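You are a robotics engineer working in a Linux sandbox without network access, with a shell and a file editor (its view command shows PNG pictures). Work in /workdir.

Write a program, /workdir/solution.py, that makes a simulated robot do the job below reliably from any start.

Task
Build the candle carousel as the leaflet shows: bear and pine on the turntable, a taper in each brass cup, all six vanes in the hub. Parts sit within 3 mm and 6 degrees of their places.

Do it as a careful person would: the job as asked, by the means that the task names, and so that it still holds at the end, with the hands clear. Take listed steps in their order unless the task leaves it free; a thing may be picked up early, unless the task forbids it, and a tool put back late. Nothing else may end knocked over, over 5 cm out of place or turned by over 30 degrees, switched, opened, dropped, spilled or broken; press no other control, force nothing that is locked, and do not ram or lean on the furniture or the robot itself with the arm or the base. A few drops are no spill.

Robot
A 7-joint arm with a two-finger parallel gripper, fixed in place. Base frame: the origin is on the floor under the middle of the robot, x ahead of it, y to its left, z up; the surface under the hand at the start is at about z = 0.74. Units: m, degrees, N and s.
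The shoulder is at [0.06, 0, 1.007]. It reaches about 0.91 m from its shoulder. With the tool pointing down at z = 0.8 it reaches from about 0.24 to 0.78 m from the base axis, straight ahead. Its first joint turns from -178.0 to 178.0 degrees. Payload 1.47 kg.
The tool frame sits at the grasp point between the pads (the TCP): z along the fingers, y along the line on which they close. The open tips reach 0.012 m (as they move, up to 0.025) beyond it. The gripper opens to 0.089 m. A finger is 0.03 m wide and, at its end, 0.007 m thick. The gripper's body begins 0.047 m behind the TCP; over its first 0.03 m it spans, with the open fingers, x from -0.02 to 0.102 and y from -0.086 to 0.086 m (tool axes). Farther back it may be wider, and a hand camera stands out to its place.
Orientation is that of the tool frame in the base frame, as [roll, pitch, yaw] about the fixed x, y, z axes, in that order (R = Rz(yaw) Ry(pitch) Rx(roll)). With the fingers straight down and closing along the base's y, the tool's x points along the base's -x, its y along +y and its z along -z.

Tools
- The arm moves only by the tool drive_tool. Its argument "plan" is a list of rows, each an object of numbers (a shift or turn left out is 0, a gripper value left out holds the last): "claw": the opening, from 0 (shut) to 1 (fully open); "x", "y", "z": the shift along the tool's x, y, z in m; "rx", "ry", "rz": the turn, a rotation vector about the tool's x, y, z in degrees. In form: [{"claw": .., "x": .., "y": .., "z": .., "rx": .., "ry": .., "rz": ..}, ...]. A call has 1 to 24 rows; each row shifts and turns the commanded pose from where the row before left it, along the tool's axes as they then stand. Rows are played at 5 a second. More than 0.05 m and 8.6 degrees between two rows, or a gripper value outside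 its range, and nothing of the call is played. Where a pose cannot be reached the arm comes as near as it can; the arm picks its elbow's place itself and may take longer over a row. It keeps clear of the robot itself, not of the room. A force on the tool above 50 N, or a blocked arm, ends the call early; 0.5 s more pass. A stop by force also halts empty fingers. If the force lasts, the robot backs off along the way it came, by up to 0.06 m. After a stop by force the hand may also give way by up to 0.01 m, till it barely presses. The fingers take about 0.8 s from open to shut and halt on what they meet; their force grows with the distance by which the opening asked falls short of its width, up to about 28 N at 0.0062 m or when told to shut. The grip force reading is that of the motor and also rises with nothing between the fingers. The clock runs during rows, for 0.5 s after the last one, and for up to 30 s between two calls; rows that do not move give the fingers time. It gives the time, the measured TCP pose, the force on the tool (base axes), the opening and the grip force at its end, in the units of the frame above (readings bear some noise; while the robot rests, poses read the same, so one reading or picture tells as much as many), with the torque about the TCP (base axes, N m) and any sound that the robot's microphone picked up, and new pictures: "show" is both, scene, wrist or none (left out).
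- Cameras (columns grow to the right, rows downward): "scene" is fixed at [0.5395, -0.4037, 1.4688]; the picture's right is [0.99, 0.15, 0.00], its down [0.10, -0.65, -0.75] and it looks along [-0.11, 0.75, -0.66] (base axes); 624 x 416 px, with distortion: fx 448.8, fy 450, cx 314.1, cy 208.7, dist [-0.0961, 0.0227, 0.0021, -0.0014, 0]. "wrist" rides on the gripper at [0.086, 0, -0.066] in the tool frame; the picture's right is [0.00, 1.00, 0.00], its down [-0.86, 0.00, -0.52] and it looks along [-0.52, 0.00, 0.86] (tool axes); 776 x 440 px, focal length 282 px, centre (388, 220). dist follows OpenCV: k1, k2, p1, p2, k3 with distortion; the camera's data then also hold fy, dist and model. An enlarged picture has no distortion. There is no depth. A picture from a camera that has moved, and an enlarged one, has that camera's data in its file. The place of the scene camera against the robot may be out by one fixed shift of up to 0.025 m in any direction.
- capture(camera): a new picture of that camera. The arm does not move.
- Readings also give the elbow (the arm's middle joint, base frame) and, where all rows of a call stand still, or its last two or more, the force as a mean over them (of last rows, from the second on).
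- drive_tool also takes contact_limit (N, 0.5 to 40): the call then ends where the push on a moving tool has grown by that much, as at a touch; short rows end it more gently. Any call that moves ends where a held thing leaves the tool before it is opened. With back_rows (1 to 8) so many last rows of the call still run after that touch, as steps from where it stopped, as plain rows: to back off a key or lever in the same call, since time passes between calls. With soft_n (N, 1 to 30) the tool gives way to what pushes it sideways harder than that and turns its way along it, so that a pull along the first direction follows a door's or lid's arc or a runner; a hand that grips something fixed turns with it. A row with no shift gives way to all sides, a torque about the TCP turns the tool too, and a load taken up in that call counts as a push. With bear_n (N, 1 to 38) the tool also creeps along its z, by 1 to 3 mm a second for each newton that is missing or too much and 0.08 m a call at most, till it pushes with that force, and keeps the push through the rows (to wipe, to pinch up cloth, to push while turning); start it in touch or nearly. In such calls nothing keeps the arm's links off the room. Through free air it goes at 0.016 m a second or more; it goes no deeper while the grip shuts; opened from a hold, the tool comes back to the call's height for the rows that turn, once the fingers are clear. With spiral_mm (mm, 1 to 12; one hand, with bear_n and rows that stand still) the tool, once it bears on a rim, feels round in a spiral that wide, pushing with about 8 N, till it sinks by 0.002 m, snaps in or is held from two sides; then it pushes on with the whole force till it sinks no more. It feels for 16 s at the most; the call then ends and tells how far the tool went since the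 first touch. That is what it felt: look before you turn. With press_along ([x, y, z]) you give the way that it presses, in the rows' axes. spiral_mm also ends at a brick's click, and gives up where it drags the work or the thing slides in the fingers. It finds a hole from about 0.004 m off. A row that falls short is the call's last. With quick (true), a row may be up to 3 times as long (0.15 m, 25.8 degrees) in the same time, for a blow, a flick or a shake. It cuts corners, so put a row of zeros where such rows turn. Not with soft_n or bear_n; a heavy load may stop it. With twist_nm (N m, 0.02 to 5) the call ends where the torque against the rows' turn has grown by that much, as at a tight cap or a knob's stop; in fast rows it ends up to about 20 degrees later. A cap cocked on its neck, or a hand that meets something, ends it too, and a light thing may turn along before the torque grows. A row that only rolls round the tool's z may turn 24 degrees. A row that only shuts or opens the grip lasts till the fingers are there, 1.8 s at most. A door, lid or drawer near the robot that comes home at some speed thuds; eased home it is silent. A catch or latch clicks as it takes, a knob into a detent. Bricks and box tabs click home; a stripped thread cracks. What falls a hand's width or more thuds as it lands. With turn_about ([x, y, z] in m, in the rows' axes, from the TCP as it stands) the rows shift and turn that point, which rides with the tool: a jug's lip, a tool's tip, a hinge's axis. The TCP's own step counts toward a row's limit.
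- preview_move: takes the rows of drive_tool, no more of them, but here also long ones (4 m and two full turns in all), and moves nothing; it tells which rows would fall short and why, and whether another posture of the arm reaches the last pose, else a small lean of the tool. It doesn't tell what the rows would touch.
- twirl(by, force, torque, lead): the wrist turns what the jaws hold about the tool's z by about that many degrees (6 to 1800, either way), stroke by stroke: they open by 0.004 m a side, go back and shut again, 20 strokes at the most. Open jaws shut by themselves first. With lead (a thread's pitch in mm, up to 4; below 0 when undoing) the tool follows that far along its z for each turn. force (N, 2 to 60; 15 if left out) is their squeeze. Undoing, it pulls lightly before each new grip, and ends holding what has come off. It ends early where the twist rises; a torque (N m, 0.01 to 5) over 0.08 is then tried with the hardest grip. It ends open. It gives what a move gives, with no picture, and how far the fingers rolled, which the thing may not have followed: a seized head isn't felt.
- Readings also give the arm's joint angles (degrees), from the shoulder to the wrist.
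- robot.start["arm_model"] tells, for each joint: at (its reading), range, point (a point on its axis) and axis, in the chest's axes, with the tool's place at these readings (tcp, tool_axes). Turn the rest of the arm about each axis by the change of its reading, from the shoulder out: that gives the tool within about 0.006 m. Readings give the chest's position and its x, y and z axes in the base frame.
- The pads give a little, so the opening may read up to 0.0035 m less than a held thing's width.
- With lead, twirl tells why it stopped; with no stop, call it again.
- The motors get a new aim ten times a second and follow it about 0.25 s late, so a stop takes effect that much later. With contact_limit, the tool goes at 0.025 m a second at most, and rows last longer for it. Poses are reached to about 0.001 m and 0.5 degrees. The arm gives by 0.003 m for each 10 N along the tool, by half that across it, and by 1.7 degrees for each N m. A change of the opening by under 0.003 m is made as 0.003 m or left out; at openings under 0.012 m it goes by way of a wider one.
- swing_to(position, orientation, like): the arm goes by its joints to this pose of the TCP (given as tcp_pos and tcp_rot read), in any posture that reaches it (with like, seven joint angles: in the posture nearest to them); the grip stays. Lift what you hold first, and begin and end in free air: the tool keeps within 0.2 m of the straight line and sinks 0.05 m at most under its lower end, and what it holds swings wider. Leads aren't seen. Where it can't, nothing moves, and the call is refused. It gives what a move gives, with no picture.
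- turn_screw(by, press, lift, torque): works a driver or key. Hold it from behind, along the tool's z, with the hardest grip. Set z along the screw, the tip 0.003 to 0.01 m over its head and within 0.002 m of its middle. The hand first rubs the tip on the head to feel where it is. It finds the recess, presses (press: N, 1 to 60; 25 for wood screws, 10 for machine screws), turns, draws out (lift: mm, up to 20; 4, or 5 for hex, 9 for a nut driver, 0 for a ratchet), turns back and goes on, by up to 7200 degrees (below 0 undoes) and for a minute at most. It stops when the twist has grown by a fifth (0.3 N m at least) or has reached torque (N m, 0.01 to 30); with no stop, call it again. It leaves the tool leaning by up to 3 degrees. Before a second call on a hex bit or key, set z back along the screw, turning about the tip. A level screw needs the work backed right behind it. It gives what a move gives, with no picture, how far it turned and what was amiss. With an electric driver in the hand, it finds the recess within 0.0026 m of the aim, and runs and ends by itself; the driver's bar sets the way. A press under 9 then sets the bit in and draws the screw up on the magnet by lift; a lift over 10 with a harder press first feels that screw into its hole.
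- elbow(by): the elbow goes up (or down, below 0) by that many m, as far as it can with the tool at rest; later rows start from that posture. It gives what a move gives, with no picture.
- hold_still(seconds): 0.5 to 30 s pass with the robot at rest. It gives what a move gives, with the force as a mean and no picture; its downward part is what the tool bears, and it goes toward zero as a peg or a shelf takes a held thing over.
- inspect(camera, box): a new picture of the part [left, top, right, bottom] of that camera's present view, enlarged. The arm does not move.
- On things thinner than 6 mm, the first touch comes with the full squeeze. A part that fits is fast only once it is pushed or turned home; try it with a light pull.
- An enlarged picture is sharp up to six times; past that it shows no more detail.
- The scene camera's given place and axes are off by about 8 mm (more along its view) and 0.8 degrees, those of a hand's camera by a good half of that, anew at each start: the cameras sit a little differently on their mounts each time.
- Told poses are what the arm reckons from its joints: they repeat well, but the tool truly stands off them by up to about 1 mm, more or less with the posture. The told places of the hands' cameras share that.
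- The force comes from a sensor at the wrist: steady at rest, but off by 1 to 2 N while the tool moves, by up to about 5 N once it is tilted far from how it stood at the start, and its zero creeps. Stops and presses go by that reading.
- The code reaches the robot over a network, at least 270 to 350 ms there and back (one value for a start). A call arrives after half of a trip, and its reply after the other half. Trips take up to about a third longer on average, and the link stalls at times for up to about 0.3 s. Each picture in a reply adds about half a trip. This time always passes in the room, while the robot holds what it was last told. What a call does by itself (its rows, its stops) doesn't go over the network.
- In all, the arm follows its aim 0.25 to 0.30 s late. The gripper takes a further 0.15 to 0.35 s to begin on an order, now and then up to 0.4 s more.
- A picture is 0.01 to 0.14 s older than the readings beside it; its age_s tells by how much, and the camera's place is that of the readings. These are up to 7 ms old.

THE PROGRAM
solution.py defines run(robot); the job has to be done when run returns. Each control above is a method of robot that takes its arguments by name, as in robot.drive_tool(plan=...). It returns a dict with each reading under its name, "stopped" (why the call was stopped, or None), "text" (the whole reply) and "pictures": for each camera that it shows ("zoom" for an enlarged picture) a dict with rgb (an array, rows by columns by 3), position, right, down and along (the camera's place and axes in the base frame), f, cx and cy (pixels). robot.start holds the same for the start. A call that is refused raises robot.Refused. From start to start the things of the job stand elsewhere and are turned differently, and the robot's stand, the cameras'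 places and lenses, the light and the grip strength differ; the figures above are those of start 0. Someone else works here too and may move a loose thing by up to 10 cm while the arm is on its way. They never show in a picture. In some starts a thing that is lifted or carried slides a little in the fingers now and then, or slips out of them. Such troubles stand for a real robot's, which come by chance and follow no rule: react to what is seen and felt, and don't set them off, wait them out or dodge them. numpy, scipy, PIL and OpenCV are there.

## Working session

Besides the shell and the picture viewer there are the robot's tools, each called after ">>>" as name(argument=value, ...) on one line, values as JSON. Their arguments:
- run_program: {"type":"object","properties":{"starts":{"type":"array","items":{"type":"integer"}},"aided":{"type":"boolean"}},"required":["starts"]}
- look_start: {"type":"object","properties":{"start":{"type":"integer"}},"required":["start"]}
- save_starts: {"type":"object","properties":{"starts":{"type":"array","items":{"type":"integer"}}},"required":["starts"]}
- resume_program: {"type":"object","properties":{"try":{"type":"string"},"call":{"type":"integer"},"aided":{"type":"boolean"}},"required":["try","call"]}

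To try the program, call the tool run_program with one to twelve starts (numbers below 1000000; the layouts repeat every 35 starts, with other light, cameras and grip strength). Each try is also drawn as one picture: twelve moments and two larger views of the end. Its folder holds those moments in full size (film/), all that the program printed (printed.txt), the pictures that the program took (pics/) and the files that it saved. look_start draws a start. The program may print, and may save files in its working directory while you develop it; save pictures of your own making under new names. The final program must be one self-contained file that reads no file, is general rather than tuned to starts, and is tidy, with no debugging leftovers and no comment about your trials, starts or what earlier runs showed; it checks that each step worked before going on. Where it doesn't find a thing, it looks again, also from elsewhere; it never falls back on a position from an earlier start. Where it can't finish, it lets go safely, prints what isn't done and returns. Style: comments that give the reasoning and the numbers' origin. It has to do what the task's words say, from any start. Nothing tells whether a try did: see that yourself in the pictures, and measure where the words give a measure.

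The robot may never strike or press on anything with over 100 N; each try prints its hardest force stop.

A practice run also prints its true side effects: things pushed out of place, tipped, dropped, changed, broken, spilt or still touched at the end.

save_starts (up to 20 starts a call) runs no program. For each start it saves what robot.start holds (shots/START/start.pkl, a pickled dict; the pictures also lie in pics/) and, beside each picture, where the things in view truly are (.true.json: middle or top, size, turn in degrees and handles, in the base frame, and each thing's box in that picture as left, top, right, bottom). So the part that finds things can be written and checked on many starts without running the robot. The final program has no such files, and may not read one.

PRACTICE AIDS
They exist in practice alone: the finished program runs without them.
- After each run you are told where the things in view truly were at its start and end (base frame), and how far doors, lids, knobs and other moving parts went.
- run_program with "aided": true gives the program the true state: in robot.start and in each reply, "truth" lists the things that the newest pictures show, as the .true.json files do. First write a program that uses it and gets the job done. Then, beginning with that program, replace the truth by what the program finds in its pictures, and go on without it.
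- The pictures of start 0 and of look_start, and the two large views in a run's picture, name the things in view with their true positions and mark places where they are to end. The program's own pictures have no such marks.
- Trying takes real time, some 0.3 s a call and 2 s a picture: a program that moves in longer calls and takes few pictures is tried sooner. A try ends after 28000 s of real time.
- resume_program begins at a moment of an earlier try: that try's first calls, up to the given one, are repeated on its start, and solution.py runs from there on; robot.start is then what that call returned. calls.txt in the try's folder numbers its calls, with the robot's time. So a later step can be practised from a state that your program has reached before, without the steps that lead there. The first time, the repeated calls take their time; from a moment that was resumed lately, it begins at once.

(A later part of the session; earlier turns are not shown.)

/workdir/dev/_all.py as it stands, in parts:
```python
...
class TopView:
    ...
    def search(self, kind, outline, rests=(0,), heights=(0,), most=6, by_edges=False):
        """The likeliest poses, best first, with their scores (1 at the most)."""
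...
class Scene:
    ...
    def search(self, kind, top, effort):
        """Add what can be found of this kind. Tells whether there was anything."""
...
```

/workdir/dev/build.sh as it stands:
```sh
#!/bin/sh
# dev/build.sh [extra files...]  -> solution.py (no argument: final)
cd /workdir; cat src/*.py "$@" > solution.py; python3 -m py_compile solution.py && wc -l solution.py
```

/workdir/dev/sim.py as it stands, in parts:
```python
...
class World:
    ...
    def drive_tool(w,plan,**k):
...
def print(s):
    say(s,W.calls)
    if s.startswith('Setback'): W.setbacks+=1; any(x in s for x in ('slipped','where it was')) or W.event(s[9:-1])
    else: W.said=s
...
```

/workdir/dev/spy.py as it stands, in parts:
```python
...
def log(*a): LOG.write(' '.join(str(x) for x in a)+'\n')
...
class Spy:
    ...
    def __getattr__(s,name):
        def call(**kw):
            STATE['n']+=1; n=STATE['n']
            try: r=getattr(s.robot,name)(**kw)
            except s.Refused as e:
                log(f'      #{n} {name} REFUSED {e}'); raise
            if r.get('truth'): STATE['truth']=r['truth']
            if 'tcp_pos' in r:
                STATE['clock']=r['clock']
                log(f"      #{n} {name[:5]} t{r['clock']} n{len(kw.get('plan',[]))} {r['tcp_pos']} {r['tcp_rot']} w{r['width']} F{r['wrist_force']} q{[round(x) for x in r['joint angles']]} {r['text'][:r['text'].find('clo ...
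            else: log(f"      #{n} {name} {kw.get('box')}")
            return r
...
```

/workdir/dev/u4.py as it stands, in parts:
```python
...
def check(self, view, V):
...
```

>>> resume_program(try="032_start439", call=152, aided=true)

```text
start 439: the program ran to its end; ended at 375 s after 47 calls; force stops 0; side effects: none; picture: runs/033_start439/film.png
truly, at the start (base frame, m): carousel base middle [0.403, 0.34, 0.779], turned -130.0 degrees; carousel turntable middle [0.015, 0.627, 0.815], turned 32.0 degrees; fretwork bear middle [0.353, 0.548, 0.762], turned -135.0 degrees; fretwork pine middle [0.137, 0.677, 0.774], turned -95.0 degrees; beeswax taper middle [0.629, -0.04, 0.788], turned -48.0 degrees; beeswax taper middle [0.669, -0.003, 0.788], turned -48.0 degrees; beeswax taper middle [0.71, 0.034, 0.788], turned -48.0 degrees; vane hub middle [0.557, 0.045, 0.749], turned 175.0 degrees; carousel vane middle [0.158, 0.403, 0.763], turned 142.0 degrees; carousel vane middle [0.197, 0.454, 0.763], turned 142.0 degrees; carousel vane middle [0.079, 0.515, 0.747], turned 43.0 degrees; carousel vane middle [0.806, -0.015, 0.747], turned 42.0 degrees; carousel vane middle [0.632, 0.181, 0.747], turned -152.0 degrees; carousel vane middle [0.749, 0.205, 0.747], turned 51.0 degrees; vane holder middle [0.499, 0.173, 0.752], turned -45.0 degrees; candle block middle [0.669, -0.003, 0.751], turned 42.0 degrees
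truly, at the end (base frame, m): carousel base middle [0.403, 0.34, 0.779], turned -130.0 degrees; carousel turntable middle [0.402, 0.34, 0.843], turned 136.0 degrees; fretwork bear middle [0.377, 0.369, 0.796], turned 44.0 degrees; fretwork pine middle [0.43, 0.312, 0.808], turned -133.0 degrees; beeswax taper middle [0.629, -0.04, 0.788], turned -48.0 degrees; beeswax taper middle [0.669, -0.003, 0.788], turned -48.0 degrees; beeswax taper middle [0.474, 0.279, 0.807], turned -119.0 degrees; vane hub middle [0.557, 0.045, 0.749], turned 175.0 degrees; carousel vane middle [0.158, 0.403, 0.763], turned 142.0 degrees; carousel vane middle [0.197, 0.454, 0.763], turned 142.0 degrees; carousel vane middle [0.806, -0.015, 0.747], turned 42.0 degrees; carousel vane middle [0.632, 0.181, 0.747], turned -152.0 degrees; carousel vane middle [0.749, 0.205, 0.747], turned 51.0 degrees; vane holder middle [0.499, 0.173, 0.752], turned -45.0 degrees; vane holder middle [0.229, 0.43, 0.752], turned 142.0 degrees; carousel leaflet middle [0.61, 0.589, 0.873], turned -31.0 degrees
```

```bash
cd /workdir && head -30 runs/033_start439/log.txt | cut -c1-200
cat > dev/body.txt <<'EOF'
        r=robot.drive_tool(plan=[{"claw":0.0},{"claw":0.0}]); log(r['text']); log(r['stopped'])
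EOF
dev/py mkresume.py 032_start448 542 body.txt && dev/build.sh dev/spy.py dev/resume3.py
```

```text
  study pine [430.9, 310.6, 774.2] [0.0, 0.1, 46.6]
      #1 swing t295.8 n0 [0.3987, 0.2778, 0.9122] [-179.9, -40.0, 46.1] w0.016 F[-0.3, 0.1, -1.0] q[104, -17, -50, 146, 102, -16, -104] ''
      #2 swing t297.1 n0 [0.3978, 0.2772, 0.9498] [-179.8, -39.9, 46.1] w0.016 F[-0.4, 0.2, -0.7] q[115, -28, -57, 140, 112, -29, -120] ''
      #3 swing t298.4 n0 [0.3981, 0.2779, 0.9883] [-179.9, -39.9, 46.2] w0.016 F[-0.3, 0.2, -0.9] q[119, -33, -56, 134, 117, -38, -127] ''
      #4 swing t299.6 n0 [0.3984, 0.2778, 1.0259] [-179.9, -39.9, 46.2] w0.016 F[-0.4, 0.1, -0.7] q[121, -36, -55, 128, 121, -46, -132] ''
      #5 swing t301.9 n0 [0.4276, 0.3814, 1.235] [-148.9, -72.4, 33.9] w0.016 F[-0.7, 0.2, -1.2] q[80, -29, -27, 130, 62, 7, -67] ''
      #6 swing t304.3 n0 [0.3724, 0.2614, 1.0251] [179.8, -10.1, 40.0] w0.016 F[-0.2, 0.1, -0.7] q[40, -22, 0, 132, 0, 60, 0] ''
      #7 swing t305.7 n0 [0.3729, 0.2619, 0.9183] [180.0, -9.9, 40.0] w0.016 F[-0.3, 0.3, -0.7] q[40, -15, 0, 144, 0, 41, 0] ''
      #8 inspect [320, 70, 450, 144]
      #9 swing t307.7 n0 [0.3734, 0.2622, 0.9721] [180.0, -10.0, 40.0] w0.016 F[-0.2, 0.1, -0.4] q[40, -19, 0, 138, 0, 51, 0] ''
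      #10 swing t309.4 n0 [0.4341, 0.2329, 0.9718] [-179.8, 10.1, 10.2] w0.016 F[-0.3, -0.1, -0.3] q[33, 2, -3, 112, 4, 75, 19] ''
      #11 swing t310.6 n0 [0.4341, 0.2332, 0.9084] [-179.8, 10.1, 9.8] w0.016 F[-0.2, -0.2, -0.4] q[33, 5, -3, 119, 4, 65, 18] ''
      #12 inspect [175, 114, 347, 211]
    refit turntable s0.70 seen1.2/2 moved [-0.3  0.4 -0.3] 1.1deg misfit 1.0mm 0.4deg TRUTH d[ 0.6 -1.9  0.4] yaw -1 tilt 0/0 0.1s
    refit pine s0.77 seen1.4/2 moved [ 0.3 -0.2 -0.3] 0.9deg misfit 0.4mm 0.9deg TRUTH d[ 0.4 -1.7 -0.4] yaw -1 tilt 0/0 0.1s
STEP taper t 310.6 call 12
    plan taper cost 0.0 1.0s grasp [-0.0, -0.0, 75.0] [180.0, 0.0, 140.0] w18.0 seat [313.1, 304.5, 765.0] [0.0, 0.0, 170.2]
    plan taper cost 0.0 0.7s grasp [0.0, -0.0, 75.0] [180.0, 0.0, -120.0] w18.0 seat [313.1, 304.5, 765.0] [-0.0, 0.0, 80.2]
    plan taper cost 0.0 0.7s grasp [0.0, -0.0, 75.0] [180.0, 0.0, -140.0] w18.0 seat [313.1, 304.5, 765.0] [0.0, 0.0, 110.2]
  study taper [708.9, 31.9, 746.0] [-0.3, 0.3, 1.1]
      #13 swing t315.2 n0 [0.4343, 0.2331, 0.9715] [-179.8, 9.9, 9.9] w0.016 F[-0.3, 0.1, -0.3] q[32, 2, -2, 113, 4, 75, 19] ''
      #14 swing t316.9 n0 [0.6417, 0.0657, 0.9713] [179.7, -9.9, -27.1] w0.016 F[-0.1, 0.1, -0.4] q[9, 16, -1, 98, -7, 58, 39] ''
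      #15 swing t318.1 n0 [0.6416, 0.0667, 0.9012] [180.0, -10.0, -27.2] w0.016 F[0.0, 0.2, -0.6] q[9, 20, -1, 105, -7, 48, 40] ''
      #16 inspect [0, 0, 776, 440]
      #17 inspect [317, 71, 446, 144]
      #18 swing t321.4 n0 [0.6958, 0.1081, 0.8925] [179.7, 10.0, 2.8] w0.016 F[-0.4, 0.0, -0.5] q[9, 51, 2, 52, 0, 87, 7] ''
      #19 inspect [0, 0, 776, 440]
      #20 inspect [417, 113, 606, 220]
    refit taper s0.79 seen3.5/4 moved [ 0.6 -0.6 -0.5] 0.5deg  TRUTH d[-0.7 -2.2  0. ] yaw 0 tilt 1/0 0.1s
    refit taper s0.66 seen1.6/4 moved [ 0.3 -0.7  0. ] 0.2deg  TRUTH d[-0.  -2.1  0.5] yaw -0 tilt 1/0 0.0s
3036 solution.py
```

>>> resume_program(try="032_start448", call=542, aided=true)

```text
start 448: the program ran to its end; ended at 1044 s after 3 calls; force stops 0; side effects: carousel vane3 is still touched; picture: runs/034_start448/film.png
truly, at the start (base frame, m): carousel base middle [0.309, 0.305, 0.779], turned -49.0 degrees; carousel turntable middle [0.009, 0.604, 0.815], turned -138.0 degrees; fretwork bear middle [0.279, 0.701, 0.762], turned 56.0 degrees; fretwork pine middle [0.173, 0.748, 0.774], turned -20.0 degrees; beeswax taper middle [0.531, -0.047, 0.788], turned -50.0 degrees; beeswax taper middle [0.573, -0.011, 0.788], turned -50.0 degrees; beeswax taper middle [0.615, 0.024, 0.788], turned -50.0 degrees; vane hub middle [0.737, 0.153, 0.749], turned -55.0 degrees; carousel vane middle [0.096, 0.415, 0.749], turned 38.0 degrees; carousel vane middle [0.222, 0.604, 0.747], turned -1.0 degrees; carousel vane middle [0.191, 0.502, 0.763], turned 135.0 degrees; carousel vane middle [0.446, 0.045, 0.747], turned 88.0 degrees; carousel vane middle [0.619, 0.162, 0.747], turned -116.0 degrees; carousel vane middle [0.348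, 0.519, 0.747], turned 127.0 degrees; vane holder middle [0.173, 0.428, 0.752], turned 135.0 degrees
truly, at the end (base frame, m): carousel base middle [0.309, 0.305, 0.779], turned -49.0 degrees; carousel turntable middle [0.309, 0.305, 0.843], turned 143.0 degrees; fretwork bear middle [0.338, 0.279, 0.796], turned -129.0 degrees; fretwork pine middle [0.278, 0.329, 0.808], turned 52.0 degrees; beeswax taper middle [0.381, 0.367, 0.807], turned -102.0 degrees; vane hub middle [0.309, 0.305, 0.912], turned -100.0 degrees; carousel vane middle [0.297, 0.235, 0.921], turned -100.0 degrees; carousel vane middle [0.363, 0.259, 0.921], turned -40.0 degrees; carousel vane middle [0.255, 0.351, 0.921], turned 140.0 degrees; carousel vane middle [0.446, 0.047, 0.752], turned 88.0 degrees; carousel vane middle [0.376, 0.329, 0.921], turned 20.0 degrees; carousel vane middle [0.322, 0.375, 0.921], turned 80.0 degrees; candle block middle [0.573, -0.011, 0.751], turned 40.0 degrees; vane holder middle [0.428, 0.173, 0.752], turned -45.0 degrees
```

```bash
cd /workdir; cat runs/034_start448/log.txt | cut -c1-600; cat runs/034_start448/calls.txt | tail -5
```

```text
clock: 1043.9
tcp_pos: [0.4449, 0.0222, 0.7783]
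tcp_rot: [-179.0, -16.7, -92.3]
wrist_force: [0.4, 0.5, 5.8]
mean force: [-0.3, -0.25, 4.67]
torque: [-0.1, -0.04, 0.03]
width: 0.0081
grasp_force: 26.1
joint angles: [8.2, 8.0, 1.0, 143.2, -30.1, 35.0, 127.1]
elbow: [0.1518, 0.014, 1.2899]
joints allow a turn about the tool's z of: [50.0, -310.0]
chest position: [-0.0001, 0.0001, 1.007]
chest axes: [[1.0, 0.0, 0.0001], [0.0, 1.0, 0.0], [-0.0001, 0.0, 1.0]]
None
541 1037.3 s drive_tool
542 1040.3 s drive_tool
543 1041.6 s hold_still
544 1041.9 s capture
545 1043.9 s drive_tool
```

```bash
cd /workdir; grep -n -B1 "lowered" runs/032_start448/log.txt | grep -v "^--" | cut -c1-190; grep -n -A3 "put_down" runs/032_start448/log.txt | grep drive | cut -c1-190; grep -c . runs/032_start448/calls.txt; awk '{print $4}' runs/032_start448/calls.txt | sort | uniq -c; cat runs/032_start448/calls.txt | awk 'NF>4' | head
```

```text
109-      #75 drive t152.0 n15 [0.3093, 0.3063, 0.9303] [180.0, 0.2, 101.0] w0.0097 F[-0.3, -0.3, 0.2] q[53, -12, -2, 136, -1, 56, -50] ''
110:  lowered: touched True short [0.4 0.  3.1]
173-      #110 drive t211.7 n9 [0.353, 0.298, 0.8182] [-179.4, 29.9, 51.4] w0.0081 F[0.0, -0.3, 1.0] q[44, 25, 3, 108, -3, 76, -3] ''
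174:  lowered: touched True short [ 1.2 -0.2  0.8]
297-      #187 drive t340.6 n9 [0.2891, 0.3453, 0.8195] [180.0, 32.4, 52.4] w0.0081 F[-0.3, -0.5, 0.9] q[54, 27, 1, 106, 1, 79, 3] ''
298:  lowered: touched True short [-0.2  0.3  1.6]
377-      #230 drive t418.5 n15 [0.38, 0.3683, 0.8398] [179.7, -0.6, 70.5] w0.0181 F[-0.5, -0.7, 2.8] q[40, 13, 9, 124, -3, 43, -19] ''
378:  lowered: touched False short [ 0.3 -0.4  2.5]
443-      #265 drive t479.5 n15 [0.2207, 0.3374, 0.8397] [179.8, 0.3, 10.9] w0.0181 F[-0.3, -0.1, 0.9] q[62, -6, 2, 147, 1, 39, 53] ''
444:  lowered: touched True short [0.2 0.3 1.7]
507-      #300 drive t538.0 n15 [0.3308, 0.216, 0.8394] [179.5, 15.1, 30.3] w0.0181 F[-0.3, -0.3, 0.5] q[31, 0, 6, 138, 2, 57, 6] ''
508:  lowered: touched True short [ 0.4 -0.   1.8]
562-      #330 drive t597.7 n15 [0.3098, 0.3068, 0.9328] [179.9, 0.7, 79.9] w0.0567 F[-0.3, 0.0, 2.8] q[50, -11, 2, 135, 0, 57, -29] ''
563:  lowered: touched False short [1.1 0.4 2.3]
630-      #365 drive t685.4 n13 [0.2789, 0.3313, 0.9482] [-179.8, -16.1, -40.1] w0.0081 F[0.2, 0.4, 2.1] q[67, -10, -2, 131, -18, 64, 114] ''
631:  lowered: touched False short [-0.3  0.5  1.5]
687-      #393 drive t741.5 n13 [0.3431, 0.3222, 0.9516] [-176.1, 2.1, -159.6] w0.0081 F[0.0, 0.0, 1.4] q[50, -7, 1, 127, -5, 60, -147] ''
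688:  lowered: touched False short [-0.  -0.2  0.5]
749-      #426 drive t801.8 n13 [0.3036, 0.2768, 0.9527] [177.8, 3.4, 79.8] w0.0084 F[0.2, -0.2, 2.0] q[51, -17, 0, 136, -4, 62, -27] ''
750:  lowered: touched False short [-0.1  0.5  1. ]
823-      #468 drive t890.6 n13 [0.3159, 0.3457, 0.9488] [179.9, 16.4, 79.7] w0.0081 F[-0.2, 0.8, 1.4] q[47, 6, 10, 112, -7, 78, -20] ''
824:  lowered: touched False short [0.  0.2 1.2]
916-      #522 drive t1000.2 n13 [0.3385, 0.2804, 0.9507] [-179.5, -0.5, 139.8] w0.0081 F[0.3, -0.5, 1.9] q[45, -13, 0, 133, 0, 60, -95] ''
917:  lowered: touched False short [0.  0.3 1.7]
1012-      #579 drive t1111.3 n13 [0.2724, 0.293, 0.9517] [179.9, -0.3, 19.6] w0.0081 F[0.1, -0.1, 0.9] q[50, -20, 4, 140, 1, 60, 34] ''
1013:  lowered: touched True short [0.7 0.6 2.6]
860-      #490 drive t941.7 n22 [0.0098, 0.5302, 0.7758] [-157.1, -2.2, -178.4] w0.0081 F[-0.2, 0.0, -0.5] q[91, 44, 4, 84, 0, 75, -88] ''
861-      #491 drive t943.4 n2 [0.0098, 0.5302, 0.7759] [-157.1, -2.2, -178.4] w0.0159 F[-0.3, 0.0, -0.5] q[91, 44, 4, 84, 0, 75, -88] ''
590
    201 drive_tool
    186 inspect
    203 swing_to
```

```bash
cd /workdir && python3 - <<'EOF'
import re
prev=None
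for run in ('032_start448',):
    rows=[]
    for i,l in enumerate(open(f'runs/{run}/log.txt')):
        m=re.search(r'#(\d+) (\w+) t(\S+) n(\d+) \[([^\]]*)\] \[([^\]]*)\] w(\S+) F\[([^\]]*)\]',l)
        if m: rows.append((int(m[1]),m[2],float(m[3]),int(m[4]),[float(x) for x in m[5].split(',')],float(m[7]),[float(x) for x in m[8].split(',')],i+1))
    for a,b in zip(rows,rows[1:]):
        d=sum((x-y)**2 for x,y in zip(a[4],b[4]))**.5
        if b[1]=='drive' and b[0]==a[0]+1 and b[3]==2 and abs(a[5]-b[5])>0.001 and d>0.0012: print('grip moved',b[0],round(d*1e3,1),a[5],b[5],b[6],round(b[2]-a[2],1),'line',b[7])
        if max(map(abs,b[6]))>2.5: print('force',b[0],b[6],'line',b[7])
EOF
grep -n "SOUND" runs/032_start448/log.txt | cut -c1-250
```

```text
force 230 [-0.5, -0.7, 2.8] line 377
force 330 [-0.3, 0.0, 2.8] line 562
grip moved 331 2.4 0.0567 0.0648 [0.2, 0.0, 0.1] 1.6 line 564
grip moved 486 1.5 0.0192 0.0081 [0.4, 0.8, 2.1] 1.8 line 853
grip moved 543 4.2 0.0213 0.0081 [0.6, -0.3, 5.1] 1.6 line 950
force 543 [0.6, -0.3, 5.1] line 950
```

```bash
cd /workdir && grep -n -i -E "trial|\bruns?\b|\bstarts?\b|earlier|tried|debug|TODO|was seen|showed|practice|truth|aided|layout" src/*.py | cut -c1-170; grep -n "print(\|open(\|pickle\|import " src/*.py; sed -i "s|{r\['text'\]\[:r\['text'\].find('clock')\]\[:200\]!r}|{r['stopped'] or ''!r}|" dev/spy.py; grep -n "stopped" dev/spy.py | cut -c1-260; python3 -m pyflakes --version 2>/dev/null
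```

```text
src/30_kit.py:80:    """The origin is where the peg leaves the shank; x runs out to the blade."""
src/40_arm.py:59:    """The arm's chain from robot.start, for many postures at once (radians)."""
src/40_arm.py:61:    def __init__(self, start):
src/40_arm.py:62:        model, chest = start["arm_model"], np.array(start["chest position"])
src/40_arm.py:120:    def swings(self, start, end):
src/40_arm.py:124:        track = self.forward(np.linspace(start, end, 9))[0][:, :3, 3]
src/40_arm.py:127:                and np.abs(end - start).max() < np.radians(120)):
src/40_arm.py:129:        return self.swings(start, (start + end) / 2) + self.swings((start + end) / 2, end)
src/40_arm.py:155:        self.robot, self.chain = robot, Kinematics(robot.start)
src/40_arm.py:158:        self.note(robot.start)
src/50_vision.py:136:        # An edge starts at a step of a fifth in brightness, and goes on down to a tenth.
src/50_vision.py:203:            start = self.pixels + self.normal[:, ::-1] * (1, -1) * aside * max(step, 1.0)
src/50_vision.py:204:            grid = (start[:, None] + self.normal[:, None] * ruler[:, None]).astype(np.float32)
src/60_scene.py:201:        """Whether a thing at T would run through a known one or through the table."""
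src/70_planning.py:300:        that promise best are tried. For a part that is held, only the goal's side counts."""
src/70_planning.py:313:        tried = (k for k in np.argsort(promise)
src/70_planning.py:315:        pairs = [(k, goal) for k in itertools.islice(tried, most) for goal in choices[k][1]]
src/70_planning.py:425:        """Shifts along the table that bring a part into the open and run it into nothing, the best
src/70_planning.py:493:    def view_point(self, points, things, distance, earlier, turned=False):
src/70_planning.py:507:        for view in earlier:
src/70_planning.py:550:    def safe_height(self, start, end):
src/70_planning.py:552:        track, load = self.chain.forward(np.linspace(start, end, 12))[0], self.arm.load
src/80_lookout.py:20:        self.first = View(robot.start["pictures"]["wrist"], self.arm.opening, self.lens)
src/80_lookout.py:41:    def close_ups(self, things, count, distance, earlier=(), watch=False, turned=False):
src/80_lookout.py:43:        views, points = list(earlier), np.vstack([thing.cloud for thing in things])
src/80_lookout.py:114:        # The earlier pictures only count if the base has not been moved since.
src/80_lookout.py:169:        """Refit the thing. The newest picture must bear it out; earlier ones only add depth."""
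src/80_lookout.py:195:        # A slide down is mostly along the line of sight, where a fit needs a start near the truth.
src/90_builder.py:364:def run(robot):
src/00_head.py:11:import collections
src/00_head.py:12:import contextlib
src/00_head.py:13:import functools
src/00_head.py:14:import itertools
src/00_head.py:16:import cv2
src/00_head.py:17:import numpy as np
src/00_head.py:18:from scipy import ndimage
src/00_head.py:19:from scipy.spatial import ConvexHull, cKDTree
src/00_head.py:20:from scipy.spatial.transform import Rotation
src/90_builder.py:44:                print(f"Setback: {setback}.")
src/90_builder.py:343:                print(f"Setback: {setback}.")
src/90_builder.py:345:        print(f"Not built in: {', '.join(undone)}." if undone else "The carousel is built.")
27:                log(f"      #{n} {name[:5]} t{r['clock']} n{len(kw.get('plan',[]))} {r['tcp_pos']} {r['tcp_rot']} w{r['width']} F{r['wrist_force']} q{[round(x) for x in r['joint angles']]} {r['stopped'] or ''!r}"+(f" SOUND {r['text'][r['text'].find('sound')
```

```bash
cd /workdir && cat src/00_head.py; grep -n "^\s*#" src/20_shape.py src/30_kit.py src/50_vision.py | grep -v "# -----" | cut -d: -f3- | cut -c1-130
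```

```text
"""Build the candle carousel in the order of its leaflet.

Turntable on the pin, bear and pine in its rings, tapers in the cups, hub on the
spigot, three alternate vanes, then the other three.

Everything is found with the hand camera: a survey from above gives rough places,
and models of the parts are then fitted to the edges in enlarged pictures. Each
part is looked at just before it is taken, again in the fingers together with the
seat it goes into, and once more after it is let go.
"""
import collections
import contextlib
import functools
import itertools

import cv2
import numpy as np
from scipy import ndimage
from scipy.spatial import ConvexHull, cKDTree
from scipy.spatial.transform import Rotation


class Setback(Exception):
    """A step went wrong in a way that a fresh look and another attempt may mend."""


class OutOfSight(Setback):
    """The arm cannot bring its camera to where a look is wanted."""
# Shapes: edges to fit, convex solids to hide and to bump, all given in mm
        # A face is stable where the foot of the centre of mass lies within the hull.
        # The solids are shrunk by 0.1 mm, so that an edge is not hidden by its own faces.
# The kit: sizes in mm, measured on the parts; z is up as they are built in
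        # Propped on something it may lean any way. These are close enough together for a fit.
# A vane may lie propped on something, rolled and pitched about the middle of its blade.
# The taper's point, and the turn about the middle of its straight part that swaps its ends.
# A fallen figure mostly lies flat, but it is thick enough to stay on any edge of its outline.
# In the order of the search: what is easy to tell comes first, and then explains the rest.
# The steps of the leaflet: each kind of part, what it goes onto, and the seats there.
# All that tells the heading of the two large round things.
# Where the kit keeps some of its parts.
# Pictures, and fitting a shape's edges to them
# Each colour's range in log(red / green), log(blue / green) and log(green), counted from the
# table's own green: that takes out the camera's colour cast and most of its exposure.
# These show no edge against the black fingers.
        # An edge starts at a step of a fifth in brightness, and goes on down to a tenth.
        # A crease counts only where both its faces are some pixels wide.
        # An outline is best where the part's colour ends; a crease has that colour on both sides.
        # What a view can be off by: the model's sizes, the camera's seat, a part of a pixel.
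# Spreads of a pose's prior: shifts in mm, turns in degrees.
# How far (mm) edges are looked for in each round of a fit.
# Searching the table for a kind of thing
                # Spread over a cell to each side, a lone line comes to a strength of about 1.
            # One patch of a like colour must not crowd out all other places.
        # One picture that shows another colour clears a cell, hence the powers.
        # The thing's middle can only be near cells that suit some of the points around it.
        # The base's middle may be hidden by the turntable.
```

```bash
cd /workdir && dev/build.sh dev/spy.py && awk 'length>110 {print FILENAME": "FNR}' src/*.py; rm -rf dev/src_035; cp -r src dev/src_035; cat > dev/check.py <<'EOF'
# check.py NNN : from the logs, setbacks, stops and the program's own end measurements
import glob,re,sys
for d in sorted(glob.glob(f'/workdir/runs/{sys.argv[1]}_start*')):
    L=open(d+'/log.txt').read().splitlines()
    print(d.split('_')[-1],[l[6:70] for l in L if l.startswith('PRINT')][:6],[l.strip()[:12]+l[l.rfind(']')+1:][:80] for l in L if re.search(r"#\d+ .*'.*(above|50|blocked).*'",l)])
EOF
```

```text
3018 solution.py
```

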